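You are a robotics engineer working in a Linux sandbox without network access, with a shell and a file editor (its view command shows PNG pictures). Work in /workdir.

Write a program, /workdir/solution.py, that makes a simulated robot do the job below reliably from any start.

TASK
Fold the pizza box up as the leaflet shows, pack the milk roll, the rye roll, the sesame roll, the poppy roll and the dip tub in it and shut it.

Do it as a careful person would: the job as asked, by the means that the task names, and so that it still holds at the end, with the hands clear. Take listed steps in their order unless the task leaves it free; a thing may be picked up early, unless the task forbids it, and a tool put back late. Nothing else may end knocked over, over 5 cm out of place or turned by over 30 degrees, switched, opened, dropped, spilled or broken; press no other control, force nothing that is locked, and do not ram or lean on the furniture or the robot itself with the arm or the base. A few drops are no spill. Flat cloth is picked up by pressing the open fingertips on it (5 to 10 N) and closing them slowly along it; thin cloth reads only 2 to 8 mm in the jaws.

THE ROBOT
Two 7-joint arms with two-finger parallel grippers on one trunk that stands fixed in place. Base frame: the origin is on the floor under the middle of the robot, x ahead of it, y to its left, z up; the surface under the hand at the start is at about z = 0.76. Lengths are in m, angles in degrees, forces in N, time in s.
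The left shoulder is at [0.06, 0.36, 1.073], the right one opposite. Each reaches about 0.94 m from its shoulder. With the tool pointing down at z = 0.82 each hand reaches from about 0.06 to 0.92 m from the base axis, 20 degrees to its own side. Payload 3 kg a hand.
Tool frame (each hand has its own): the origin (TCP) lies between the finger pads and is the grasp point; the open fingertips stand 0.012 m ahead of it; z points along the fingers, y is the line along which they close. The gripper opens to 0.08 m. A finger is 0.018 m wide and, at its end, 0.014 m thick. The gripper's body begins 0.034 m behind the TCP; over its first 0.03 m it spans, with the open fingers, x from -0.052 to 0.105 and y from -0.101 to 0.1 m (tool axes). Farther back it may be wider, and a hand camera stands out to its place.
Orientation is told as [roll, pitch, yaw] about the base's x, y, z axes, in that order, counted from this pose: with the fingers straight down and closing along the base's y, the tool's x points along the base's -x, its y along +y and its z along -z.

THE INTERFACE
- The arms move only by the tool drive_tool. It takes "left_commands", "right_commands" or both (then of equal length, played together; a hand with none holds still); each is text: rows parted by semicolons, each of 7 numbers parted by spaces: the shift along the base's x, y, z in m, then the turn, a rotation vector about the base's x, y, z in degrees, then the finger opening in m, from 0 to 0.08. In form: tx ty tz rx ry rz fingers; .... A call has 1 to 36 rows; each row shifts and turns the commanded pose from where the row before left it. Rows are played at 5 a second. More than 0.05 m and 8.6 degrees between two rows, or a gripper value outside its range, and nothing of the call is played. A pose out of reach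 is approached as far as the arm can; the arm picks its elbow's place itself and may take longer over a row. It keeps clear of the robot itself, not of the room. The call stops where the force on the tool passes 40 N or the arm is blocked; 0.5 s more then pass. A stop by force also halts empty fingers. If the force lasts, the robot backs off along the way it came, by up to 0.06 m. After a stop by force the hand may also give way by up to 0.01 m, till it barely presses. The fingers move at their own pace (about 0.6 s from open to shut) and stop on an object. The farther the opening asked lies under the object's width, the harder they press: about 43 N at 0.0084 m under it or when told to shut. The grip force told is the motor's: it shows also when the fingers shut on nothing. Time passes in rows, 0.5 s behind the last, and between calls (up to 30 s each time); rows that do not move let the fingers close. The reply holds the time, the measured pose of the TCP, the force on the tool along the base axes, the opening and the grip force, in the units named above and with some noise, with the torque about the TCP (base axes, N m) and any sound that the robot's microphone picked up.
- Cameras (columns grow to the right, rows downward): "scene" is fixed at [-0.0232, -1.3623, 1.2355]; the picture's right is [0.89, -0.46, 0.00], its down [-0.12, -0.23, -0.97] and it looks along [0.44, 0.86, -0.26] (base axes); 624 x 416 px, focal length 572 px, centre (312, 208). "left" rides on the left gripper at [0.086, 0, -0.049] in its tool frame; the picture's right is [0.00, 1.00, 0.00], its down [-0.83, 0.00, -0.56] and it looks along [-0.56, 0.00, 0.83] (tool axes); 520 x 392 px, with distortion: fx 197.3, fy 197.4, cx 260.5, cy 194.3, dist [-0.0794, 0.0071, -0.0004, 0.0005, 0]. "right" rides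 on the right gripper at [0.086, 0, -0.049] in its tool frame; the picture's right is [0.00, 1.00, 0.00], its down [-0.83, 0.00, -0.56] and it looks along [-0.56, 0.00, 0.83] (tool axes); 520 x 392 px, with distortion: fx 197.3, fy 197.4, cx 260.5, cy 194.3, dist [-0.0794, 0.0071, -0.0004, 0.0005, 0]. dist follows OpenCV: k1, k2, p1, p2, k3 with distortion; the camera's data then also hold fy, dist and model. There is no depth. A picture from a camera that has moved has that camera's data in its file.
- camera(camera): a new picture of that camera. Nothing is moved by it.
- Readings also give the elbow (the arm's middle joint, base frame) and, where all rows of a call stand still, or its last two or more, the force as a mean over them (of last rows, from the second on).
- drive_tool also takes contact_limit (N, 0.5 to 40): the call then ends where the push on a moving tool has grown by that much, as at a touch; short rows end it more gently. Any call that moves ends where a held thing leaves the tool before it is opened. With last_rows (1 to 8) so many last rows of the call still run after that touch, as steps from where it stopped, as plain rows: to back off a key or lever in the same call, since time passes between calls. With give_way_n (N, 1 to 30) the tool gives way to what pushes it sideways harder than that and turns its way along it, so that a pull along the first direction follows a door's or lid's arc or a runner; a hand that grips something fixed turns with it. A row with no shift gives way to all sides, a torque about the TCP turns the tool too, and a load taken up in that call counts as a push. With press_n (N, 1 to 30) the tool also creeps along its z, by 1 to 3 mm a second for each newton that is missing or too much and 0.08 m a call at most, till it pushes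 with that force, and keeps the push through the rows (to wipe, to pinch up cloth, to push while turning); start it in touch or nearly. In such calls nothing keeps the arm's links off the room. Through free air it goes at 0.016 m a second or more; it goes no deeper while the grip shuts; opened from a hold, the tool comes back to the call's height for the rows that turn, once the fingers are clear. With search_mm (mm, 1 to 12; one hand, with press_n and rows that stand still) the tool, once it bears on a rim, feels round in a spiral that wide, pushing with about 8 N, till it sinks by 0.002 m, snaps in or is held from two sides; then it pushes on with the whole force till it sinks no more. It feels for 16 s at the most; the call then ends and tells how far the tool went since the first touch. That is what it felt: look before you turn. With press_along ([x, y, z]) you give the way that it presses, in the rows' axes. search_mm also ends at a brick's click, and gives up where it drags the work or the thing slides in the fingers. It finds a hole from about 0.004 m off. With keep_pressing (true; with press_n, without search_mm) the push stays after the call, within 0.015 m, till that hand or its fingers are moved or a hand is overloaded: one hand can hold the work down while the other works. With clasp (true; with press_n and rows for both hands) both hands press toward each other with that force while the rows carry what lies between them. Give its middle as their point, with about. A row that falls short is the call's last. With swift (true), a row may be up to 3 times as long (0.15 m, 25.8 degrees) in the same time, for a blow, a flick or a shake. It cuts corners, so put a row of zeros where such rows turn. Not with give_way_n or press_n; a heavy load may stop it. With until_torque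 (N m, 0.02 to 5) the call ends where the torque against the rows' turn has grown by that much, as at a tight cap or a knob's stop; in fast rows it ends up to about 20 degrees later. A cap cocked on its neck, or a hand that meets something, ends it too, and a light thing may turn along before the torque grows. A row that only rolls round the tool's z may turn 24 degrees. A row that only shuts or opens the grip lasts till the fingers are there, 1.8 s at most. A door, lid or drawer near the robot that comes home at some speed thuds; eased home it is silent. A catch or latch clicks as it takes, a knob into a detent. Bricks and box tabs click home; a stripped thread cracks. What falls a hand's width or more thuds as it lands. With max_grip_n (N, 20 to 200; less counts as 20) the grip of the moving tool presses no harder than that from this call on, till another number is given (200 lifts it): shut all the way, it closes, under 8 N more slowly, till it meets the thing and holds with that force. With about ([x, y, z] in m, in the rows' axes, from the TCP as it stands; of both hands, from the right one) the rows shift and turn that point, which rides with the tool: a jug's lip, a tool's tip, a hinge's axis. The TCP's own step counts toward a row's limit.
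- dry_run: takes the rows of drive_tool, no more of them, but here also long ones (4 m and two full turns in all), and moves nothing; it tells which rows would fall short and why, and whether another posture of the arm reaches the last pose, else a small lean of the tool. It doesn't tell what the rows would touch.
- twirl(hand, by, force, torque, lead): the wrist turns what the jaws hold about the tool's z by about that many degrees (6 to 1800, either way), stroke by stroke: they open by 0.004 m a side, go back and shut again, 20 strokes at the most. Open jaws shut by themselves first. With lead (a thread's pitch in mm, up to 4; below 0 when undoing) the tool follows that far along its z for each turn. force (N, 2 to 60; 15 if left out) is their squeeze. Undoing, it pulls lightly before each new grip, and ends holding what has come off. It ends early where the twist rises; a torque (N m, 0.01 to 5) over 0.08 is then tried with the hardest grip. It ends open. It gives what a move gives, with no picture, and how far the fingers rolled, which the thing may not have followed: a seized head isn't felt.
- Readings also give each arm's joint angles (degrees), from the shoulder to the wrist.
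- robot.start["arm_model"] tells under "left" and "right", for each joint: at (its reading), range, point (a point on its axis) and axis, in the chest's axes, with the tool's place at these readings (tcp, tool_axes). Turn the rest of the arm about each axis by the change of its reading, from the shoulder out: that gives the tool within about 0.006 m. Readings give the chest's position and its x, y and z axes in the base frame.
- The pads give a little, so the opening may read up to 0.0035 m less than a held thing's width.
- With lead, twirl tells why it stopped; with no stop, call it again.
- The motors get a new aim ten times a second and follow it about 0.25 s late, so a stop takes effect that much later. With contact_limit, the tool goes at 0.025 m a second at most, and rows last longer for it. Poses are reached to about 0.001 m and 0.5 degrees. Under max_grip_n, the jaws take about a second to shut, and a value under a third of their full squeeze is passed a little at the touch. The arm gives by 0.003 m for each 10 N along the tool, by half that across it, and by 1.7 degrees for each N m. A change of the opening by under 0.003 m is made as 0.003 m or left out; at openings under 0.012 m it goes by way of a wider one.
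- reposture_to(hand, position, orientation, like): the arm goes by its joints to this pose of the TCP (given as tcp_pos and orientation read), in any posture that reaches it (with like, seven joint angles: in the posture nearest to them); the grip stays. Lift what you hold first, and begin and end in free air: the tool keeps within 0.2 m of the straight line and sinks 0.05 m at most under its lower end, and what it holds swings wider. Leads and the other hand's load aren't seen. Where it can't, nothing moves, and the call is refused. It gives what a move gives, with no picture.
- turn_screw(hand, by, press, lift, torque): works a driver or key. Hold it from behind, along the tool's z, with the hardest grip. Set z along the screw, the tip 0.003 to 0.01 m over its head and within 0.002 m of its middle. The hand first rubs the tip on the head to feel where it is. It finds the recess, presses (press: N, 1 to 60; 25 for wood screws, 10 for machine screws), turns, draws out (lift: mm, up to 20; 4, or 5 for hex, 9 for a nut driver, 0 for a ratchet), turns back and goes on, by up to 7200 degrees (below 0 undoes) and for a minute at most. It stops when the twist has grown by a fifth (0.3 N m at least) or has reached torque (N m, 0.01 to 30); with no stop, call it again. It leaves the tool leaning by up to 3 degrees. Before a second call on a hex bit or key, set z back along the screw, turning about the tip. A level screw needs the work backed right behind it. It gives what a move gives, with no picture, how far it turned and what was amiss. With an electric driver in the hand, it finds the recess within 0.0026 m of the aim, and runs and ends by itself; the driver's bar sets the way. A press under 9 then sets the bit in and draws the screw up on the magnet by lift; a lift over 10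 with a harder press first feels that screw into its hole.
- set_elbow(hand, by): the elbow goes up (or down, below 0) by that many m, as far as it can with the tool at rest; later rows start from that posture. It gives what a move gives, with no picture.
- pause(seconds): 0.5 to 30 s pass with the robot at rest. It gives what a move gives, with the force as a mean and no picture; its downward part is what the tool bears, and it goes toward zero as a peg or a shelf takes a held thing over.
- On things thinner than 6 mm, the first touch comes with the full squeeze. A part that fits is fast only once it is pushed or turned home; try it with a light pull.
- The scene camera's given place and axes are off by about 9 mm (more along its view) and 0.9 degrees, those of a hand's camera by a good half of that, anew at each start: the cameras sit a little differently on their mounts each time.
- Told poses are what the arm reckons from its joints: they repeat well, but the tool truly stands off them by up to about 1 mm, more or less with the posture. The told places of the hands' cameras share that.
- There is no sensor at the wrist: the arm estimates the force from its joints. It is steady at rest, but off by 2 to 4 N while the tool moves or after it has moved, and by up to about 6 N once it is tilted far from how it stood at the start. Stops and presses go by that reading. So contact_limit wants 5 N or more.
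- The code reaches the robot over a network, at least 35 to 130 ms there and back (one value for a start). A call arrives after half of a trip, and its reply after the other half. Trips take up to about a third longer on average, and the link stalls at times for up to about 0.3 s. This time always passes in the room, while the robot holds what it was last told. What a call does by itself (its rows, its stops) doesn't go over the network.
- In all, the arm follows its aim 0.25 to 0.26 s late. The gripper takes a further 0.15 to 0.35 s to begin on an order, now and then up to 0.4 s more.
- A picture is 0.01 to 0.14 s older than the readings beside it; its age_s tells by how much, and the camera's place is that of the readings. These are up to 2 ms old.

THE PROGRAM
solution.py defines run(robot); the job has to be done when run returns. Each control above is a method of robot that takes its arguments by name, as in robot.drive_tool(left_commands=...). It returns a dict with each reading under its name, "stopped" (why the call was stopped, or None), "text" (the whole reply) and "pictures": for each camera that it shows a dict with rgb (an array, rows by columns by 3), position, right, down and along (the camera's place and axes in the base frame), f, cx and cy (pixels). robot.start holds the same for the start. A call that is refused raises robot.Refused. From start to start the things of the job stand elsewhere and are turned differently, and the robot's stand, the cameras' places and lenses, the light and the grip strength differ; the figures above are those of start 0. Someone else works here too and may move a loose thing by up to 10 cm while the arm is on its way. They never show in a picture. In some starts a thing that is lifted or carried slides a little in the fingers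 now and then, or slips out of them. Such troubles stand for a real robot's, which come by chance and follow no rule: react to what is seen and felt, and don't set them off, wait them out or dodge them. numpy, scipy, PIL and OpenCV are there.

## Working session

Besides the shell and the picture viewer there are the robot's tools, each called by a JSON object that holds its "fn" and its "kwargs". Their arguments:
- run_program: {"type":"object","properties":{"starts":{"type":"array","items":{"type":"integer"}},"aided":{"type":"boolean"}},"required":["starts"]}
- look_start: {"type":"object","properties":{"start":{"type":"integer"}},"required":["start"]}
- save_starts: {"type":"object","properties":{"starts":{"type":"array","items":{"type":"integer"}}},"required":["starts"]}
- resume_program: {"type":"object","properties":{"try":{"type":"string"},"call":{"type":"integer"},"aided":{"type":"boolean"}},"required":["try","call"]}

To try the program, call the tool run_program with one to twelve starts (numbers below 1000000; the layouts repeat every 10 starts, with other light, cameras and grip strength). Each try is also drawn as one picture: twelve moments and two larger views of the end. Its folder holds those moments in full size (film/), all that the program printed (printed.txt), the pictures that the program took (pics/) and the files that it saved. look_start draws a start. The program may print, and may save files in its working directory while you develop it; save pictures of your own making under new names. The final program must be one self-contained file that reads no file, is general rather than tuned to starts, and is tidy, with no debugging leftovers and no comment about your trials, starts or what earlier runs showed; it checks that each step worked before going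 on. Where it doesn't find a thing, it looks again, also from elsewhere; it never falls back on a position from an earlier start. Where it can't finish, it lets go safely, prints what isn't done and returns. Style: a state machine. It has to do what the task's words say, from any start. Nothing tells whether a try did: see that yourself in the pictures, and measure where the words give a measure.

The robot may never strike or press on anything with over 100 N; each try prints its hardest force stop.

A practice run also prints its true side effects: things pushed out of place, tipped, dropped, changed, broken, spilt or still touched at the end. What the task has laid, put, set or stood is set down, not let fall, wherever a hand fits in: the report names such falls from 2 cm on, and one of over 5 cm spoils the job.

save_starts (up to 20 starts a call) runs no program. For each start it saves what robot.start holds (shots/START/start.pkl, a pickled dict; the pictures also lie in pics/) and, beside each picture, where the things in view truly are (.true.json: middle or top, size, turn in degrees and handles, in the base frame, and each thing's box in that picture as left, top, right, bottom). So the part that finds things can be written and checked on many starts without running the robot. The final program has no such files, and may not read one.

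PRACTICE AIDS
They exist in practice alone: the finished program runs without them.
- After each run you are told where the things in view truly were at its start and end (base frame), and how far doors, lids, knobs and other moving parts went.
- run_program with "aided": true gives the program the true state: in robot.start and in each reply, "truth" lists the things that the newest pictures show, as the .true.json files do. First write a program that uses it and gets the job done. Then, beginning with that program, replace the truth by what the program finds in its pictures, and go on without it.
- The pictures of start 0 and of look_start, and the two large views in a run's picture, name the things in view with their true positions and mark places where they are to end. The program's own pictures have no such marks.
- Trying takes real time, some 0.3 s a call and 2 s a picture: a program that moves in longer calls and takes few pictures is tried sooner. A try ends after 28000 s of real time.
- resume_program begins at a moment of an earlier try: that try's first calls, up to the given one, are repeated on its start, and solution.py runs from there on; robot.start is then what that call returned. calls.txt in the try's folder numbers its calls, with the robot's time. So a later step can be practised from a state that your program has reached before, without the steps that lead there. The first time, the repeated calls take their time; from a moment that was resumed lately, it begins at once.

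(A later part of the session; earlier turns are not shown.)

```bash
cd /workdir; cat fin/a_geom.py fin/b_box.py fin/c_see.py
```

```text
"""Folds the pizza box, packs four rolls and the dip tub in it and shuts it."""
import re
from collections import Counter
from contextlib import suppress

import cv2
import numpy as np
from scipy.optimize import least_squares, linear_sum_assignment
from scipy.spatial.transform import Rotation

LEFT, RIGHT = 'left', 'right'
HANDS = (LEFT, RIGHT)
TABLE_Z = 0.76
SHOULDERS = {LEFT: (0.06, 0.36), RIGHT: (0.06, -0.36)}
TIP = 0.012
TOOL_DOWN = np.diag([-1.0, 1.0, -1.0])


class Failed(Exception):
    """A step cannot be finished."""


# ---------------------------------------------------------------- geometry

def vec(*a):
    return np.array(a, float)


def sin(degrees):
    return np.sin(np.radians(degrees))


def cos(degrees):
    return np.cos(np.radians(degrees))


def unit(a):
    return a / np.maximum(np.linalg.norm(a, axis=-1, keepdims=True), 1e-12)


def turn(axis, degrees):
    return Rotation.from_rotvec(np.radians(degrees) * unit(vec(*axis))).as_matrix()


def wrap(degrees, near=0.0):
    return (degrees - near + 180) % 360 - 180 + near


class Pose:
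    """A hand: its TCP, its lean from upright, its yaw (not wrapped) and its opening."""

    def __init__(self, p, lean, yaw, width):
        self.p, self.lean, self.yaw, self.width = vec(*p), lean, yaw, width
        self.axes = lean @ turn((0, 0, 1), yaw) @ TOOL_DOWN

    @staticmethod
    def from_axes(p, axes, near, width):
        back = -axes[:, 2]
        hinge = np.cross((0, 0, 1), back)
        lean = turn(hinge, np.degrees(np.arctan2(np.linalg.norm(hinge), back[2])))
        flat = lean.T @ axes @ TOOL_DOWN
        return Pose(p, lean, wrap(np.degrees(np.arctan2(flat[1, 0], flat[0, 0])), near), width)

    def moved(self, shift):
        return Pose(self.p + shift, self.lean, self.yaw, self.width)

    def raised(self, dz):
        return self.moved(vec(0, 0, dz))

    def opened(self, width):
        return Pose(self.p, self.lean, self.yaw, width)

    def carried(self, start, goal):
        """This pose, if it rides along with a frame from `start` to `goal`."""
        swing = goal.axes @ start.axes.T
        return Pose(goal.world(start.local(self.p)), swing @ self.lean @ swing.T, self.yaw + goal.angle - start.angle, self.width)

    def rows_to(self, other, step, swing):
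        lean = np.degrees(Rotation.from_matrix(other.lean @ self.lean.T).magnitude())
        rows = max(np.linalg.norm(other.p - self.p) / step, (abs(other.yaw - self.yaw) + lean) / swing)
        return max(1, int(np.ceil(rows - 1e-6)))

    def toward(self, other, share):
        swing = Rotation.from_matrix(other.lean @ self.lean.T).as_rotvec()
        return Pose(self.p + share * (other.p - self.p), Rotation.from_rotvec(share * swing).as_matrix() @ self.lean,
                    self.yaw + share * (other.yaw - self.yaw), other.width)


class Frame:
    """A frame on the table. In the box's frame +y is the front and +x the side far from the robot at first."""

    def __init__(self, x, y, angle):
        self.x, self.y, self.angle = x, y, angle
        self.origin, self.axes = vec(x, y, TABLE_Z), turn((0, 0, 1), angle)

    def world(self, points):
        return self.origin + np.asarray(points, float) @ self.axes.T

    def local(self, points):
        return (np.asarray(points, float) - self.origin) @ self.axes

    def way(self, *direction):
        return self.axes @ vec(*direction)

    def toward(self, other, share):
        return Frame(*((1 - share) * vec(self.x, self.y, self.angle) + share * vec(other.x, other.y, other.angle)))

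    def turned(self, angle, about):
        pivot = self.world(about)
        return Frame(*(pivot + turn((0, 0, 1), angle) @ (self.origin - pivot))[:2], self.angle + angle)

    def pose(self, at, yaw, lean_x=0.0, lean_y=0.0, width=0.0, on=(0, 0, 0)):
        """The point `on` (tool axes, from between the fingertips) lies at `at`; the wrist leans toward +x and +y."""
        lean = self.axes @ turn((1, 0, 0), -lean_y) @ turn((0, 1, 0), lean_x) @ self.axes.T
        pose = Pose(self.world(at), lean, self.angle + yaw, width)
        return pose.moved(-pose.axes @ (vec(*on) + vec(0, 0, TIP)))


BASE = Frame(0.0, 0.0, 0.0)


# ---------------------------------------------------------------- the box

CARD = 0.003
HALF_X, HALF_Y, WALL = 0.0915, 0.0965, 0.053
NEAR, FAR = -1, 1
FRONT, BACK = 1, -1
SIDES = [('side', side) for side in (NEAR, FAR)]
WINGS = [('wing', side) for side in (NEAR, FAR)]
EARS = [('ear', side, end) for side in (FAR, NEAR) for end in (FRONT, BACK)]


def both_ways(*half):
    return list(half) + [(u, -v) for u, v in half[::-1]]


def cut_blank():
    """Panel: parent, hinge point and direction away from the hinge (in the parent), outline (away from, along the hinge)."""
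    cut = {'base': (None, None, None, both_ways((-HALF_Y, HALF_X), (HALF_Y, HALF_X))),
           'front wall': ('base', (HALF_Y, 0), (1, 0), both_ways((0, HALF_X), (WALL, HALF_X))),
           'wall top': ('front wall', (WALL, 0), (1, 0), both_ways((0, 0.089), (0.007, 0.089))),
           'inner wall': ('wall top', (0.007, 0), (1, 0), both_ways((0, 0.089), (0.051, 0.0868))),
           'back wall': ('base', (-HALF_Y, 0), (-1, 0), both_ways((0, HALF_X), (WALL, HALF_X))),
           'lid': ('back wall', (WALL, 0), (1, 0), both_ways((0, 0.088), (0.184, 0.088))),
           'flap': ('lid', (0.184, 0), (1, 0), both_ways((0, 0.0832), (0.0455, 0.071)))}
    ear = ((0, 0.002), (0.0593, 0.002), (0.0593, 0.0415), (0.042, 0.0515), (0, 0.0515))
    wing = ((0, 0.0052), (0.015, 0.0115), (0.03, 0.0275), (0.039, 0.0432), (0.045, 0.058), (0.045, 0.158), (0, 0.178))
    for side in (NEAR, FAR):
        cut['side', side] = ('base', (0, side * HALF_X), (0, side), both_ways((0, 0.093), (WALL, 0.093)))
        cut['wing', side] = ('lid', (0, -side * 0.088), (0, -side), [(u, side * v) for u, v in wing])
        for end in (FRONT, BACK):
            way = -side * end
            cut['ear', side, end] = (('side', side), (0, way * 0.093), (0, way), [(u, -way * v) for u, v in ear])
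    return cut


CUT = cut_blank()


class Panel:
    """A panel in the box's frame: u leads away from its hinge, v along it, n is its inner face's normal."""

    def __init__(self, origin, u, v, n, outline):
        self.origin, self.u, self.v, self.n, self.outline = origin, u, v, n, np.array(outline, float)

    def at(self, u, v=0.0, n=0.0):
        return self.origin + np.multiply.outer(u, self.u) + np.multiply.outer(v, self.v) + n * self.n

    def covers(self, points):
        u, v = (points - self.origin) @ self.u, (points - self.origin) @ self.v
        corners = self.outline
        edges = np.roll(corners, -1, 0) - corners
        sides = edges[:, 0] * (v[:, None] - corners[:, 1]) - edges[:, 1] * (u[:, None] - corners[:, 0])
        return (sides >= 0).all(1) | (sides <= 0).all(1)

    def crosses(self, eye, points):
        """Whether the rays from the eye through the points meet the panel."""
        rays = points - eye
        reach = (self.origin - eye) @ self.n / (rays @ self.n + 1e-12)
        return (reach > 0) & self.covers(eye + reach[:, None] * rays)


def fold(angles):
    """All panels, with the creases at these angles."""
    panels = {'base': Panel(vec(0, 0, CARD / 2), vec(0, 1, 0), vec(1, 0, 0), vec(0, 0, 1), CUT['base'][3])}
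    for name, (parent, hinge, away, outline) in CUT.items():
        if parent:
            p, c, s = panels[parent], cos(angles.get(name, 0.0)), sin(angles.get(name, 0.0))
            u, v = away[0] * p.u + away[1] * p.v, away[0] * p.v - away[1] * p.u
            panels[name] = Panel(p.at(*hinge), c * u + s * p.n, v, c * p.n - s * u, outline)
    return panels


def edge_samples(outline, spacing=0.007):
    """Rows of u, v and the outward direction, all round an outline."""
    corners, rows = np.array(outline, float), []
    for a, b in zip(corners, np.roll(corners, -1, 0)):
        count = max(1, round(np.linalg.norm(b - a) / spacing))
        out = unit(vec(b[1] - a[1], a[0] - b[0]))
        out *= np.sign(out @ (a - corners.mean(0)))
        rows += [(*(a + (b - a) * (i + 0.5) / count), *out) for i in range(count)]
    return np.array(rows)


EDGES = {name: edge_samples(cut[3]) for name, cut in CUT.items()}
EDGE_OWNERS = np.concatenate([[i] * len(rows) for i, rows in enumerate(EDGES.values())])


def edge_points(panels):
    return np.vstack([panels[name].at(rows[:, 0], rows[:, 1]) for name, rows in EDGES.items()])


def finger_points(width=0.0, fingers=(-1, 1)):
    """Points on the fingers' surface, in tool axes from between the fingertips."""
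    ring = ((-1, 0), (0, 0), (1, 0), (-1, 0.5), (1, 0.5), (-1, 1), (-0.5, 1), (0, 1), (0.5, 1), (1, 1))
    return np.array([(a * np.interp(d, (0, 0.046), (0.009, 0.0105)),
                      finger * (width / 2 + b * np.interp(d, (0, 0.036), (0.014, 0.0264))), -d)
                     for d in np.linspace(0, 0.046, 47) for finger in fingers for a, b in ring])


def against(frame, panel, at, yaw, lean_x=0.0, lean_y=0.0, gap=0.0, width=0.0, fingers=(-1, 1), way=None):
    """Fingertips at `at`, moved along `way` (else outward) till the fingers just touch the panel's outer face."""
    way = -panel.n if way is None else vec(*way)
    points = at + finger_points(width, fingers) @ BASE.pose(at, yaw, lean_x, lean_y).axes.T
    depth = ((points - panel.origin) @ panel.n + CARD / 2) / -(way @ panel.n)
    over = panel.covers(points + depth[:, None] * way)
    return frame.pose(at + ((depth[over] if over.any() else depth).max() + gap) * way, yaw, lean_x, lean_y, width)


def pinch(frame, at, back, camera, width=0.0, out=0.0):
    """The TCP lies at `at`, or `out` from there; the wrist and the camera lie in these two directions."""
    axes = frame.axes @ np.column_stack([camera, np.cross(camera, back), -back])
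    return Pose.from_axes(frame.world(at + out * back), axes, 0, width)


# ---------------------------------------------------------------- seeing

# How far a hand's camera tends to sit off its told place (m) and axes (rad).
MOUNT_SPREAD = (0.005, 0.005, 0.009, 0.01, 0.01, 0.01)


def robot_spheres(readings):
    """Spheres (x, y, z, radius) that cover both hands and forearms."""
    spheres = []
    for hand in HANDS:
        tcp, half = vec(*readings[hand + '_tcp_pos']), readings[hand + '_gripper_width'] / 2
        axes = Rotation.from_euler('xyz', readings[hand + '_orientation'], degrees=True).as_matrix() @ TOOL_DOWN
        parts = [((0, y, -0.062), 0.036) for y in np.linspace(-0.085, 0.085, 9)]
        parts += [((0, side * (half + y), z), r) for side in (-1, 1)
                  for y, z, r in ((0.006, 0.004, 0.017), (0.009, -0.01, 0.018), (0.013, -0.026, 0.021))]
        parts += [((0, 0, z), 0.055) for z in (-0.11, -0.15, -0.2)] + [((0.088, 0, -0.062), 0.03)]
        spheres += [(*(tcp + axes @ at), radius) for at, radius in parts]
        wrist, elbow = tcp - 0.21 * axes[:, 2], vec(*readings[hand + '_elbow'])
        spheres += [(*(wrist + share * (elbow - wrist)), 0.085) for share in np.linspace(0.15, 1, 7)]
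    return np.array(spheres)


def tints(rgb):
    """Warmth (red over blue), redness (red over green) and lightness, as logarithms."""
    red, green, blue = np.moveaxis(np.log(rgb), -1, 0)
    return np.stack([red - blue, red - green, red], -1)


class View:
    """A hand camera's picture, with the table's colour as white. `mount` corrects the camera's told place."""

    def __init__(self, hand, picture, spheres, mount, table_edge):
        self.hand, self.picture, self.mount, self.table_edge = hand, picture, mount, table_edge
        self.told = np.array([picture['right'], picture['down'], picture['along']], float)
        self.rgb = picture['rgb'].astype(np.float32) + 4
        self.spheres = spheres[np.linalg.norm(spheres[:, :3] - picture['position'], axis=1) > spheres[:, 3] + 0.01]
        top = self.rgb[:len(self.rgb) * 2 // 3].reshape(-1, 3)
        self.rgb /= np.median(top[top[:, 2] >= np.percentile(top[:, 2], 88)], 0)

    def eye(self, mount=None):
        mount = self.mount if mount is None else mount
        return self.picture['position'] + mount[:3] @ self.told, Rotation.from_rotvec(mount[3:]).as_matrix().T @ self.told

    def project(self, points, mount=None):
        place, axes = self.eye(mount)
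        seen, lens = (points - place) @ axes.T, self.picture
        x, y = (seen[..., i] / np.maximum(seen[..., 2], 1e-3) for i in (0, 1))
        k1, k2, p1, p2, k3 = lens.get('dist', (0, 0, 0, 0, 0))
        r2 = np.minimum(x * x + y * y, 4.0)
        gain = 1 + r2 * (k1 + r2 * (k2 + r2 * k3))
        x, y = (x * gain + 2 * p1 * x * y + p2 * (r2 + 2 * x * x) * (r2 < 4),
                y * gain + 2 * p2 * x * y + p1 * (r2 + 2 * y * y) * (r2 < 4))
        return np.stack([lens['f'] * x + lens['cx'], lens.get('fy', lens['f']) * y + lens['cy']], -1)

    def shows(self, points, margin=6):
        """Whether the points lie in the picture and are not hidden by the robot."""
        place, axes = self.eye()
        pixels, (rows, columns) = self.project(points), self.rgb.shape[:2]
        inside = (pixels > margin).all(-1) & (pixels < vec(columns, rows) - margin).all(-1)
        rays, centres = unit(points - place), self.spheres[:, :3] - place
        along = rays @ centres.T
        hidden = (along > 0) & ((centres ** 2).sum(1) - along ** 2 < self.spheres[:, 3] ** 2)
        return inside & (rays @ axes[2] > 0.4) & ~hidden.any(-1)

    def has_table_behind(self, points):
        """Only there can card be told from what lies behind it: the floor has nearly its colour."""
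        place = self.eye()[0]
        behind = place + (points - place) * (place[2] - TABLE_Z) / np.maximum(place[2] - points[:, 2:], 1e-3)
        return (behind[:, 0] > self.table_edge + 0.008) & (np.linalg.norm(behind - points, axis=1) < 0.4)

    @staticmethod
    def sample(image, pixels):
        flat = pixels.reshape(-1, pixels.shape[-2], 2).astype(np.float32)
        values = cv2.remap(image, flat[..., 0], flat[..., 1], cv2.INTER_LINEAR, borderMode=cv2.BORDER_REPLICATE)
        return values.reshape(pixels.shape[:-1] + image.shape[2:])


def silhouette(view, frame, angles):
    """The edge samples that outline the box in a view: their numbers, places and outward directions (box frame)."""
    panels, eye = fold(angles), frame.local(view.eye()[0])
    points = edge_points(panels)
    flat = np.vstack([np.outer(rows[:, 2], panels[name].u) + np.outer(rows[:, 3], panels[name].v)
                      for name, rows in EDGES.items()])
    normals = np.array([panels[name].n for name in EDGES])[EDGE_OWNERS]
    out = unit(np.cross(points - eye, np.cross(flat, normals)))
    out *= np.where((out * flat).sum(1) < 0, -1, 1)[:, None]
    lips = out * (CARD / 2 * np.abs((out * normals).sum(1)))[:, None]
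    free = view.shows(frame.world(points)) & view.has_table_behind(frame.world(points))
    for step in (0.0008, 0.005):
        for panel in panels.values():
            free &= ~panel.crosses(eye, points + lips + step * out)
    return np.flatnonzero(free), lips[free], out[free], points[free]


def find_edges(view, frame, angles, reach):
    """Where card meets table near the box's outline: sample numbers, lips, pixels, normals, and which were found."""
    numbers, lips, out, points = silhouette(view, frame, angles)
    if not len(numbers):
        return numbers, lips, np.zeros((0, 2)), np.zeros((0, 2)), np.zeros(0, bool)
    along = np.cross(out, unit(points - frame.local(view.eye()[0])))
    pixels = view.project(frame.world(points + lips))
    tangents = unit(view.project(frame.world(points + lips + 0.001 * along)) - pixels)
    normals = tangents[:, ::-1] * (1, -1)
    normals *= np.sign(((view.project(frame.world(points + lips + 0.001 * out)) - pixels) * normals).sum(1))[:, None]
    steps = np.arange(-reach - 3, reach + 3.1, 0.5)
    line = pixels[:, None] + steps[:, None] * normals[:, None]
    rgb = np.mean([view.sample(view.rgb, line + side * tangents[:, None]) for side in (-1.2, 0, 1.2)], 0)
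    card = rgb[..., 0] - rgb[..., 2]
    inner = sum(card[:, i:i - 12] for i in range(4)) / 4
    outer = sum(card[:, i:len(steps) - 12 + i] for i in range(9, 13)) / 4
    drop = np.where((outer < 0.55 * inner) & (tints(rgb)[:, 2:-10, 0] > 0.3), inner - outer, 0)
    best, each = np.argmax(drop * (1 - 0.3 * np.abs(steps[6:-6]) / reach), 1), np.arange(len(numbers))
    high, low = inner[each, best], outer[each, best]
    window = card[each[:, None], best[:, None] + np.arange(13)]
    share = np.clip((window - low[:, None]) / np.maximum(high - low, 0.01)[:, None], 0, 1)
    offset = steps[best] + 0.5 * (share.sum(1) - 0.5)
    return numbers, lips, pixels + offset[:, None] * normals, normals, drop[each, best] > 0.08


def fit_box(views, frame, angles, creases=(), calibrate=()):
    """Fits the box's place and these creases (and the cameras' mounts) to the outline in the views."""
    mounts = {view.hand: view.mount for view in views if view.hand in calibrate}
    prior = np.concatenate([[frame.x, frame.y, frame.angle], [angles.get(name, 0.0) for name in creases], *mounts.values()])
    spread = np.concatenate([[0.02, 0.02, 8], [15] * len(creases), *[MOUNT_SPREAD] * len(mounts)])

    def unpack(z):
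        values = prior + spread * z
        return (Frame(*values[:3]), {**angles, **dict(zip(creases, values[3:]))},
                dict(zip(mounts, values[3 + len(creases):].reshape(-1, 6))))

    def misfit(z):
        place, bends, trial = unpack(z)
        points = edge_points(fold(bends))
        errors = [((view.project(place.world(points[numbers] + lips), trial.get(view.hand)) - pixels) * normals).sum(1)[found]
                  for view, (numbers, lips, pixels, normals, found) in zip(views, edges)]
        return np.concatenate([*errors, z])

    z = np.zeros(len(prior))
    for reach in (16, 9, 5, 3) if calibrate else (9, 5, 3):
        edges = [find_edges(view, *unpack(z)[:2], reach) for view in views]
        z = least_squares(misfit, z, loss='cauchy', f_scale=reach / 5, max_nfev=20).x
        for hand, mount in unpack(z)[2].items():
            mounts[hand][:] = mount
    return unpack(z)[:2]


def agreement(views, frame, angles, names=EDGES):
    """How many outline samples of these panels the views confirm, and how many they could."""
    wanted = [i for i, name in enumerate(EDGES) if name in names]
    confirmed = total = 0
    for view in views:
        numbers, lips, pixels, _, found = find_edges(view, frame, angles, 3)
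        expected = view.project(frame.world(edge_points(fold(angles))[numbers] + lips))
        mine = np.isin(EDGE_OWNERS[numbers], wanted)
        confirmed += (mine & found & (np.linalg.norm(pixels - expected, axis=1) < 2)).sum()
        total += mine.sum()
    return confirmed, total


def agrees(views, frame, angles, share, names=EDGES):
    confirmed, total = agreement(views, frame, angles, names)
    return confirmed >= share * total - 4


def rim_contrast(views, frame, angles, name):
    """How clearly light and shade part along an ear's free edges. A folded ear has only card behind it and gets a bonus."""
    panel, rows = fold(angles)[name], EDGES[name]
    u, v, out_u, out_v = rows[(rows[:, 0] > 0.008) & (np.abs(rows[:, 1]) > 0.012)].T
    points, ahead = frame.world(panel.at(u, v)), frame.world(panel.at(u - 0.001 * out_v, v + 0.001 * out_u))
    total = 0.0
    for view in views:
        pixels = view.project(points)
        tangents = unit(view.project(ahead) - pixels)[:, None]
        line = pixels[:, None] + np.arange(-2, 3)[:, None] * tangents[..., ::-1] * (1, -1)
        light = np.log(sum(view.sample(view.rgb, line + side * tangents)[..., 0] for side in (-1.5, 0, 1.5)))
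        total += np.tanh(np.abs(light[:, 2:] - light[:, :-2]).max(1) / 0.15) @ view.shows(points)
    return total / len(views) / len(points) + 0.16 * (76 < angles[name] < 98)


def measure_box(views, frame, angles, creases):
    """Fits the box, and sweeps each of these creases in case it stands far from where it should."""
    fitted, bends = fit_box(views, frame, angles, creases)
    angles = dict(angles)

    def merit(name, angle):
        confirmed, total = agreement(views, fitted, {**bends, name: angle})
        return confirmed - 0.3 * total

    for name in creases:
        best = max(np.arange(-36, 125, 4), key=lambda angle: merit(name, angle))
        if merit(name, best) > merit(name, bends[name]) + 8:
            angles[name] = best
            fitted, bends = fit_box(views, fitted, angles, creases)
    for name in set(creases) & set(EARS):
        bends[name] = max(np.arange(-40, 125, 3), key=lambda angle: rim_contrast(views, fitted, {**bends, name: angle}, name))
    return fitted, bends


def search_box(views, frame, angles, shift, swing):
    """The place within `shift` and `swing` of a frame where the box's outline parts card from table best."""
    grid = np.arange(-shift, shift + 1e-6, 0.012)
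    places = np.stack(np.meshgrid(frame.x + grid, frame.y + grid, [TABLE_Z]), -1).reshape(-1, 1, 3).astype(np.float32)
    turns = frame.angle + np.arange(-swing, swing + 1e-6, 4.0)
    scores = np.zeros((len(turns), len(places)))
    for view in views:
        bright = view.rgb[..., 0] > 0.45 * np.percentile(view.rgb[..., 0], 80)
        warm = tints(view.rgb)[..., 0] > 0.3
        colour = cv2.GaussianBlur(bright * np.where(warm, 1, -1).astype(np.float32), (0, 0), 2)
        colour[[0, -1]], colour[:, [0, -1]] = 0, 0
        if any(angles.values()):
            _, _, out, points = silhouette(view, frame, angles)
        else:
            points, out = flat_outline()
        keep = slice(0, None, max(1, len(points) // 60))
        for i, angle in enumerate(turns if len(points) else ()):
            inner, outer = (view.sample(colour, view.project(places + (points + step * out)[keep] @ turn((0, 0, 1), angle).T))
                            for step in (-0.012, 0.012))
            scores[i] += np.minimum(inner, -outer).clip(0).sum(1)
    i, k = np.unravel_index(scores.argmax(), scores.shape)
    return Frame(float(places[k, 0, 0]), float(places[k, 0, 1]), wrap(turns[i]))


def flat_outline():
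    panels = fold({})
    points = edge_points(panels)
    out = np.vstack([np.outer(rows[:, 2], panels[name].u) + np.outer(rows[:, 3], panels[name].v) for name, rows in EDGES.items()])
    free = ~np.any([panel.covers(points + 0.012 * out) for panel in panels.values()], 0)
    return points[free], out[free]


def find_table_edge(views, box):
    """The x of the table's near edge: where most lines across it step up from the floor to the light, grey top. 0 if unseen."""
    xs, found = np.arange(0.2, box.x, 0.001), []
    for view in views:
        for y in box.y + np.arange(-0.35, 0.2, 0.02):
            points = np.column_stack([xs, np.full((len(xs), 2), (y, TABLE_Z))])
            rgb, shown = view.sample(view.rgb, view.project(points)), view.shows(points)
            blue, grey = rgb[:, 2], tints(rgb)[:, 0] < 0.2
            rise = (blue[12:] - blue[:-12]) * (blue[12:] > 1.25 * blue[:-12]) * grey[12:] * shown[12:] * shown[:-12]
            i = rise.argmax()
            if rise[i] > 0.2:
                found.append(xs[i + np.argmax(blue[i:] > blue[i] + rise[i] / 2)])
    alike = max(([other for other in found if abs(other - x) < 0.005] for x in found), key=len, default=[])
    return float(np.median(alike)) if len(alike) >= max(10, len(found) / 2) else 0.0


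TUB = 'dip tub'
ROLLS = {'milk roll': (0.66, 0.17, -0.1), 'rye roll': (0.95, 0.4, -0.7),
         'sesame roll': (1.04, 0.36, -0.28), 'poppy roll': (0.96, 0.27, -0.23)}
GOODS = (*ROLLS, TUB)
BOARD, PIXEL, ROLL_WARMTH = 0.008, 0.002, 0.6


class Good(Frame):
    """Where a roll or the tub lies, and the height of what it lies on."""

    def __init__(self, x, y, angle, floor):
        super().__init__(x, y, angle)
        self.floor = floor


def circle(radius, height=0.0, count=36):
    turns = np.arange(count) * 360 / count
    return np.column_stack([radius * cos(turns), radius * sin(turns), np.full(count, height)])


def cushion():
    """Points on a roll: a flattened ball, squarish from above."""
    round_, up = np.meshgrid(np.arange(0, 360, 6), np.arange(-80, 81, 10))
    wide, tall = ((np.abs(cos(angle)) ** power + np.abs(sin(angle)) ** power) ** (-1 / power)
                  for angle, power in ((round_, 3.3), (up, 2.7)))
    radius = 0.0253 * wide * tall * cos(up)
    return np.stack([radius * cos(round_), radius * sin(round_), 0.012 + 0.0138 * tall * sin(up)], -1).reshape(-1, 3)


class Sorter:
    """Finds the goods in a view. A roll is warmer than all that lies round it; the tub has a white label in a red rim."""

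    def __init__(self, view):
        self.view, self.eye = view, view.eye()[0]
        self.tint = cv2.GaussianBlur(tints(view.rgb), (0, 0), 0.8)
        self.warm = cv2.medianBlur(self.tint[..., 0] + 0.25 * self.tint[..., 2], 5)
        self.pale = -self.tint[..., 1]

    def colour(self, points):
        return np.median(self.view.sample(self.tint, self.view.project(points)[None])[0], 0)

    @staticmethod
    def contrast(inner, outer, scale, axis=-1):
        """How far the level drops outward all round, from -1 to 1. A rise to another roll does not count against it."""
        drops = np.tanh((inner - outer) / scale)
        return np.where(outer > ROLL_WARMTH, np.maximum(drops, 0), drops).mean(axis)

    def fit(self, is_tub, good):
        """The place near a guess where the outline of a roll or of the tub's label follows an edge best, and how well."""
        view, eye = self.view, self.eye
        level, surface = (self.pale, circle(0.0212, 0.0256, 60)) if is_tub else (self.warm, cushion())
        ray = good.world((0, 0, good.floor + 0.015)) - eye
        pixel, across = np.linalg.norm(ray) / view.picture['f'], unit(np.cross(ray, (1, 0, 0)))
        out = circle(1, count=48)[:, :2] @ np.array([across, np.cross(unit(ray), across)])
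        for step, swings in ((0.0018, np.arange(0, 90, 15)), (0.0005, np.arange(-12, 13, 4))):
            grid, gap, fits = step * np.arange(-4, 5), max(step, 1.4 * pixel), []
            shifts = np.stack(np.meshgrid(grid, grid, [0]), -1).reshape(-1, 1, 3)
            for angle in good.angle + swings:
                points = Frame(good.x, good.y, angle).world(surface + (0, 0, good.floor))
                rim = points[((points - eye) @ out.T / ((points - eye) @ ray)[:, None]).argmax(0)]
                inner, outer = (view.sample(level, view.project(rim + shifts + side * gap * out)) for side in (-1, 1))
                shown = view.shows(rim, 2)
                scores = self.contrast(inner * shown, outer * shown, 0.25)
                i = scores.argmax()
                fits.append((scores[i], self.contrast(inner[i] * shown, outer[i] * shown, 0.06),
                             Good(*(good.origin + shifts[i, 0])[:2], angle, good.floor)))
            _, quality, good = max(fits, key=lambda fit: fit[0])
        return good, quality

    def find(self, is_tub, low, high, box):
        """The rolls, or the tubs, between two corners, each with its colour."""
        view = self.view
        axes = (np.arange(a - 0.036, b + 0.036, PIXEL) for a, b in zip(low, high))
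        points = np.stack(np.meshgrid(*axes, TABLE_Z + 0.024), -1)[:, :, 0]
        plan = view.sample(self.pale if is_tub else self.warm, view.project(points))
        inner, outer = (0.012, 0.024) if is_tub else (0.018, 0.036)
        merit = self.contrast(np.percentile(around(plan, inner), 25, 0), around(plan, outer), 0.1, 0)
        merit *= around(view.shows(points, 2).astype(np.float32), 0.024).mean(0) > 0.8
        merit *= (points[..., :2] >= low).all(-1) & (points[..., :2] <= high).all(-1) & (unit(self.eye - points)[..., 2] > 0.55)
        merit = cv2.GaussianBlur(merit, (0, 0), 0.7) + 0.01 * cv2.distanceTransform(np.uint8(merit > 0.75), cv2.DIST_L2, 3)
        while merit.max() > 0.75:
            point = points.reshape(-1, 3)[merit.argmax()]
            merit[np.linalg.norm(points - point, axis=-1) < 0.036] = 0
            in_box = box is not None and (np.abs(box.local(point)[:2]) < (HALF_X, HALF_Y)).all()
            floor = CARD if in_box else BOARD if self.colour(point + circle(0.036, -0.008))[0] > 0.3 else 0.0
            good, quality = self.fit(is_tub, Good(*point[:2], 0, floor))
            if quality > 0.6:
                yield good, self.colour(good.world(np.vstack([circle(r, floor + 0.022) for r in (0.006, 0.012, 0.017)])))

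    def goods(self, low, high, box, known):
        """The goods between two corners by name. Rolls are told apart by their colour and by where they were last seen."""
        rolls = list(self.find(False, low, high, box))
        costs = np.zeros((len(ROLLS), len(rolls)))
        for i, (name, colour) in enumerate(ROLLS.items()):
            for k, (roll, seen) in enumerate(rolls):
                misfit = np.linalg.norm((seen - colour) / (0.1, 0.04, 0.2))
                stayed = name in known and np.linalg.norm(known[name].origin - roll.origin) < 0.02
                escaped = name in known and known[name].floor == CARD != roll.floor
                costs[i, k] = 0 if escaped else min(0, misfit - 4 - 3 * stayed)
        found = {GOODS[i]: rolls[k][0] for i, k in zip(*linear_sum_assignment(costs)) if costs[i, k] < 0}
        found.update([(TUB, tub) for tub, seen in self.find(True, low, high, box) if seen[0] < 0.4][:1])
        return found


def around(plan, radius):
    """For each pixel of a plan, its values on a circle round it."""
    shifts = (np.float32([[1, 0, x], [0, 1, y]]) for x, y, _ in circle(radius / PIXEL, count=18))
    return np.array([cv2.warpAffine(plan, shift, plan.shape[1::-1]) for shift in shifts])
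```

```bash
cd /workdir; cat fin/d_arms.py; sed -n 1,200p fin/e_job.py
```

```text
# ---------------------------------------------------------------- moving

class Stopped(Failed):
    """A move was cut short."""


class OutOfReach(Stopped):
    """A hand came as near to its aim as the arm allows."""


class Arms:
    """Both arms, driven through absolute poses. `aim` follows the robot's commanded poses."""

    def __init__(self, robot):
        self.robot, self.reply, self.clicks = robot, robot.start, 0
        self.aim = {hand: BASE.pose((0, 0, 0), 0, width=0.08) for hand in HANDS}
        self.holds, self.grips = set(), set()
        self.sync(*HANDS)

    def read(self, hand, name):
        return np.array(self.reply[f'{hand}_{name}'])

    def measured(self, hand):
        axes = Rotation.from_euler('xyz', self.read(hand, 'orientation'), degrees=True).as_matrix() @ TOOL_DOWN
        return Pose.from_axes(self.read(hand, 'tcp_pos'), axes, self.aim[hand].yaw, self.aim[hand].width)

    def sync(self, *hands):
        self.aim.update({hand: self.measured(hand) for hand in hands})

    def move(self, waypoints, step=0.04, swing=8.0):
        """Plays straight legs through the waypoints, each a dict of poses by hand."""
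        hands = [hand for hand in HANDS if any(hand in waypoint for waypoint in waypoints)]
        path, here = [], self.aim
        for waypoint in waypoints:
            there = {**here, **waypoint}
            rows = max(here[hand].rows_to(there[hand], step, swing) for hand in hands)
            path += [{hand: here[hand].toward(there[hand], (i + 1) / rows) for hand in hands} for i in range(rows)]
            here = there
        for first in range(0, len(path), 36):
            played = self.play(hands, path[first:first + 36])
            if self.reply['stopped']:
                return self.move(path[min(first + played, len(path) - 1):], step, swing)

    def play(self, hands, path):
        """One call. It may end early where a pinched thing leaves the fingers; any other stop raises."""
        commands = {}
        for hand in hands:
            poses = [self.aim[hand]] + [row[hand] for row in path]
            rows = [(*(b.p - a.p), *Rotation.from_matrix(b.axes @ a.axes.T).as_rotvec(degrees=True), b.width)
                    for a, b in zip(poses, poses[1:])]
            commands[hand + '_commands'] = '; '.join(' '.join(f'{value:.5f}' for value in row) for row in rows)
        self.reply = self.robot.drive_tool(**commands)
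        self.clicks += 'click' in self.reply['text']
        stop = self.reply['stopped'] or ('out of reach' if 'out of reach' in self.reply['text'] else '')
        row = re.search(r'row (\d+)', stop)
        played = min(int(row[1]), len(path)) if row else len(path)
        self.aim.update(path[played - 1])
        if 'left the tool' in stop:
            self.sync(*hands)
        elif stop:
            self.sync(*(HANDS if 'passed its limit' in stop else hands))
            raise Stopped(stop.split(';')[0]) if self.reply['stopped'] else OutOfReach(stop)
        return played

    def go(self, hand, *poses, **pace):
        self.move([{hand: pose} for pose in poses], **pace)

    def wait(self, hand, width):
        """Stands still while the fingers go to this opening."""
        self.go(hand, *[self.aim[hand].opened(width)] * 4)

    def squeeze(self, hand):
        """The force between the fingers at rest, as a mean: single readings are noisy."""
        self.robot.pause(seconds=0.5)
        return np.mean([self.robot.pause(seconds=0.5)[hand + '_finger_force'] for _ in range(4)])

    def above(self, hand, height):
        return self.aim[hand].raised(max(0.0, TABLE_Z + height - self.aim[hand].p[2]))

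    def over(self, hand, pose, height=0.12):
        """Rises to a height, crosses over, lets the lagging arm catch up and comes straight down to the pose."""
        self.release(hand)
        top = pose.raised(max(0.0, TABLE_Z + height - pose.p[2]))
        self.go(hand, self.above(hand, height), top, top, top, pose)

    def repose(self, hand, pose, like=None):
        """Goes by the joints, to the posture nearest to `like` or else to the plain one with the elbow up."""
        if like is None:
            side, (x, y) = 1 if hand == LEFT else -1, pose.p[:2] - SHOULDERS[hand]
            bearing = -side * np.degrees(np.arctan2(y, x))
            like = (bearing - 15, 20, 15, 130, 0, 40, bearing + side * pose.yaw)
        orientation = Rotation.from_matrix(pose.axes @ TOOL_DOWN).as_euler('xyz', degrees=True)
        self.reply = self.robot.reposture_to(hand=hand, position=pose.p.tolist(), orientation=orientation.tolist(),
                                             like=[float(angle) for angle in like])
        self.aim[hand] = pose.opened(self.aim[hand].width)
        self.sync(hand)
        if self.reply['stopped']:
            raise Stopped(self.reply['stopped'].split(';')[0])

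    def press(self, hand, force, way=(0, 0, -1), limit=0.012):
        """Creeps on till the hand pushes with about this force; the push stays."""
        for _ in range(8):
            missing = force + self.read(hand, 'contact_force') @ way
            if missing < 2 or limit <= 0:
                break
            depth = min(missing / 3500, 0.005)
            self.go(hand, self.aim[hand].moved(depth * np.asarray(way)), step=0.003)
            limit -= depth

    def hold(self, hand, pose):
        """Pins the card to the table with the open fingertips."""
        self.over(hand, pose.opened(0.08).raised(0.012))
        self.holds.add(hand)
        self.go(hand, pose.opened(0.08).raised(-0.003), step=0.002)
        self.press(hand, 24)

    def release(self, hand):
        if hand in self.holds:
            self.holds.remove(hand)
            self.go(hand, self.aim[hand].raised(0.028), step=0.01)

    def pinch(self, hand, pose=None):
        """Shuts the fingers on card, here or on the way to a pose."""
        self.go(hand, *[(pose or self.aim[hand]).opened(0.0)] * 4)
        self.grips.add(hand)
        self.check_grip(hand)

    def check_grip(self, hand):
        if not 0.0015 < self.read(hand, 'gripper_width') < 0.008:
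            raise Failed(f'the {hand} hand does not hold the card')

    def let_go(self, hand, width, back):
        """Opens the fingers and draws them back along themselves."""
        self.grips.discard(hand)
        pose = self.aim[hand].opened(width)
        self.go(hand, pose, pose, pose, pose.moved(-back * pose.axes[:, 2]))

    def withdraw(self, keep=()):
        """Frees the hands from whatever they were at, a pinning hand last. The hands in `keep` do not open."""
        for hand in sorted(HANDS, key=self.holds.__contains__):
            self.holds.discard(hand)
            if self.aim[hand].p[2] < TABLE_Z + 0.19:
                width = self.aim[hand].width
                with suppress(OutOfReach):
                    self.let_go(hand, width if hand in keep else max(width, 0.03), 0.07)
                with suppress(OutOfReach):
                    self.go(hand, self.above(hand, 0.13))


# ---------------------------------------------------------------- the job

SIDE_OF = {LEFT: NEAR, RIGHT: FAR}

# The flat blank: its centre of gravity and radius of gyration, and how far its middle stays from the table's edge.
GRAVITY_Y, GYRATION, ON_TABLE = -0.075, 0.17, 0.047
# How far from its shoulder the right hand can push the blank.
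PUSH_REACH = 0.82
# Where along a wing it is worked on, and two finger openings.
WING_AT, ASTRIDE, JAWS = 0.14, 0.05, 0.068
# The openings tried on a good: the steps are fine, for the jaws may overshoot and dent a roll that is already squeezed.
GRIPS = np.arange(0.0505, 0.042, -0.0016)
# How high the fingertips stand over what a good lies on: below a roll's widest part.
GRIP_HEIGHT = 0.0075
# The squeeze (N) from which the fingers count as holding a good.
FELT = 0.65
# The angle at which the creased back wall rests, and that of the lid while its flap is pushed in.
LID_REST, AJAR = 23.5, 68
# The goods' places in the box (x, y, the hand's yaw): a pinwheel that leaves room for the fingers, the wings and the flap.
SPOTS = dict(zip(GOODS, ((-0.054, -0.031, 0), (0.028, -0.057, 90), (0.054, 0.027, 0), (-0.029, 0.052, 90), (0, -0.002, -20))))

# Arm postures (joint angles).
ELBOWS_OUT = {LEFT: (-19, 33, 66, 121, -40, 51, -20), RIGHT: (-107, 45, 98, 149, -57, 56, -55)}
UNDER_RIM = (50, 10, -10, 145, -85, 35, -90)
LEANING_OUT = (-35, 55, 45, 95, -45, 85, 35)
AT_FLAT_WING = (22, 5, 20, 145, 120, 47, -65)
AT_WING = {LEFT: (20, -10, 20, 145, 60, 47, -40), RIGHT: (-20, 15, -20, 148, 60, 98, -32)}

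# After trouble a state is tried again, or else the state named here; each at most so often.
AFTER_TROUBLE = {'start_far_side': 'place_blank', 'lock_tabs': 'inner_wall', 'flap': 'turn_back', 'wings': 'turn_back',
                 'square_wings': 'turn_back', 'grasp': 'find_good', 'tuck_flap': 'raise_lid', 'press_lid': 'raise_lid'}
MOST_TRIES = {'place_blank': 12, 'lock_tabs': 6, 'turn_back': 8, 'find_good': 8, 'grasp': 12, 'stow': 6, 'tuck_flap': 6}


class Job:
    """The state machine: each state does one step, checks it and returns the next state."""

    def __init__(self, robot):
        self.robot, self.arms = robot, Arms(robot)
        self.mounts = {hand: np.zeros(6) for hand in HANDS}
        self.box, self.bends, self.creases = None, {}, []
        self.edge, self.goods_y = 0.0, None
        self.goods, self.good, self.in_hand, self.packed = {}, None, False, []
        self.locked = self.folded = False

    def work(self, state):
        tries, troubled = Counter(), False
        while state:
            name = state.__name__
            tries[name, self.good] += 1
            if tries[name, self.good] > MOST_TRIES.get(name, 4):
                return self.give_up()
            try:
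                if troubled:
                    self.recover()
                state, troubled = state(), False
            except (Failed, self.robot.Refused) as trouble:
                print(f'{name}: {trouble}')
                state, troubled = getattr(self, AFTER_TROUBLE.get(name, name)), True

    def recover(self):
        """Frees both hands and looks how things stand."""
        self.arms.withdraw(keep=[LEFT] if self.in_hand else [])
        if self.edge:
            self.look(*([RIGHT] if self.in_hand or not self.mounts[LEFT].any() else HANDS))

    def give_up(self):
        try:
            if self.in_hand:
                self.set_down(self.goods[self.good])
            self.arms.withdraw()
        except (Failed, self.robot.Refused) as trouble:
            print(f'letting go: {trouble}')
        undone = [] if self.folded else ['folding the box']
        undone += [f'packing the {name}' for name in GOODS if name not in self.packed]
        print('Not done:', ', '.join(undone + ['shutting the box']))

    # ------------------------------------------------------------ looking

    def view(self, hand):
        picture = self.robot.camera(camera=hand)['pictures'][hand]
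        return View(hand, picture, robot_spheres(self.arms.reply), self.mounts[hand], self.edge)

    def view_from(self, hand, pose):
        self.arms.go(hand, pose, pose)
        return self.view(hand)

    def calibrate(self, hand, views):
        """Fits a camera's mount to the flat blank."""
        self.box = fit_box(views, self.box, self.bends, calibrate=[hand])[0]
        if not agrees(views, self.box, self.bends, 0.65):
            self.mounts[hand][:] = 0
            raise Failed('the views of the blank do not agree')

    def locate(self, views):
        """Measures the box's place and the creases in work; searches farther if it is not where it was left."""
        box, bends = measure_box(views, self.box, self.bends, self.creases)
        if not agrees(views, box, bends, 0.7):
            found = fit_box(views, search_box(views, self.box, self.bends, 0.12, 24), self.bends)[0]
            box, bends = measure_box(views, found, self.bends, self.creases)
            if not agrees(views, box, bends, 0.6):
                raise Failed('the box does not look as it should')
        self.box, self.bends = box, bends

    def look(self, *hands):
        """These hands rise on both sides of the box and look at it."""
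        focus, height = (-0.1, 0.2) if self.locked else (-0.01, 0.15)
        arms, (x, y, _) = self.arms, self.box.world((0, focus, 0))
        posts = {hand: BASE.pose((x, y - 0.15 * side, height), 90 * side, width=0.08) for hand, side in SIDE_OF.items()}
        for hand in hands:
            arms.release(hand)
        with suppress(OutOfReach):
            arms.move([{hand: arms.above(hand, height - 0.02) for hand in hands}, {hand: posts[hand] for hand in hands}])
        for hand in hands:
            with suppress(self.robot.Refused):
                arms.repose(hand, posts[hand], ELBOWS_OUT[hand])
        views = [self.view(hand) for hand in hands]
        self.locate(views)
        return views

    def bend(self, name):
        return self.bends.get(name, 0.0)

    def expect(self, name, least, most=180):
        if not least <= self.bend(name) <= most:
            raise Failed(f'{name} stands at {self.bend(name):.0f} degrees')

    # ------------------------------------------------------------ the flat blank

    def survey(self):
        """Finds the blank and the table's edge, and calibrates the right camera on the blank."""
        arms = self.arms
        arms.go(LEFT, BASE.pose((0.46, 0.2, 0.34), 0, width=0.08))
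        for y in (-0.22, -0.42, 0.0):
            views = [self.view_from(RIGHT, BASE.pose((0.5, y, 0.3), 0, width=0.08))]
            self.mounts[RIGHT][:] = 0
            self.box = fit_box(views, search_box(views, Frame(0.6, y, 0), {}, 0.3, 90), {}, calibrate=[RIGHT])[0]
            if agreement(views, self.box, {})[0] > 130:
                break
        else:
            raise Failed('the blank is not seen')
        for yaw, x, y in ((0, 0, -0.22), (0, 0, 0.04), (90, -0.03, -0.15), (180, -0.03, -0.22), (180, -0.03, 0.04)):
            views.append(self.view_from(RIGHT, self.box.pose((x, y, 0.18), yaw - self.box.angle, width=0.08)))
            if yaw == 90:
                arms.repose(RIGHT, arms.aim[RIGHT], ELBOWS_OUT[RIGHT])
        self.calibrate(RIGHT, views)
        self.edge = find_table_edge(views, self.box)
        return self.survey_goods if self.edge else self.survey_table

    def survey_table(self):
        """Looks for the table's edge once more, from higher up and nearer to it."""
        posts = [BASE.pose((self.box.x - 0.08, self.box.y + y, 0.26), 180, width=0.08) for y in (0.0, -0.15)]
        self.edge = find_table_edge([self.view_from(RIGHT, post) for post in posts], self.box)
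        if not self.edge:
            raise Failed("the table's edge is not seen")
        return self.survey_goods

    def survey_goods(self):
        """Finds out how near the goods lie, for the box has to stay clear of them."""
        for y, height in ((0.33, 0.25), (0.25, 0.2), (0.42, 0.2)):
            self.sight(BASE.pose((self.edge + 0.16, self.box.y + y, height), 0, width=0.08), 0.3)
            if len(self.goods) == len(GOODS):
                break
        if len(self.goods) < len(GOODS) - 1:
            raise Failed('the rolls and the tub are not seen')
        self.goods_y = min(good.y for good in self.goods.values())
        self.arms.go(LEFT, BASE.pose((0.46, 0.2, 0.34), 0, width=0.08))
        return self.place_blank

    def place_blank(self):
        """Pushes the blank by its edges: till a corner is in reach, then square, then part way over the table's edge."""
        arms, box = self.arms, self.box
        way = box.x - self.edge - ON_TABLE
        if self.bend(('side', FAR)) >= 15:
            return self.near_side
        if way < 0.004 and abs(box.angle) < 2.5:
            return self.start_far_side

        def squaring(side):
            """The corner on this side whose push squares the blank, and the places that it goes through."""
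            x, y = (0.143, 0.115) if side * box.angle < 0 else (0.133, -0.265)
            pivot = (0, GRAVITY_Y - GYRATION ** 2 / (y - GRAVITY_Y), 0)
            return side, (x, y), 0.0, [box.turned(angle, pivot) for angle in np.linspace(0, -box.angle, 8)]

        def sliding(goal):
            return FAR, (HALF_X + WALL, GRAVITY_Y), 0.08, [box, goal]

        side, (x, y), width, places = squaring(FAR)
        too_far = np.linalg.norm(box.world((x, y, 0))[:2] - SHOULDERS[RIGHT]) - PUSH_REACH
        if abs(box.angle) < 2 + 30 * way:
            side, (x, y), width, places = sliding(Frame(box.x - way, box.y - way * sin(box.angle / 2), 0))
        elif places[-1].x < self.edge + 0.6 * ON_TABLE:
            side, (x, y), width, places = squaring(NEAR)
        elif too_far > 0:
            side, (x, y), width, places = sliding(Frame(*box.world((-1.2 * too_far - 0.01, 0, 0))[:2], box.angle))

        def at(place, gap=0.0, height=0.001):
            return place.pose((side * (x + gap), y, height), 180 if width else 160, lean_x=-22 if side == FAR else 4,
```

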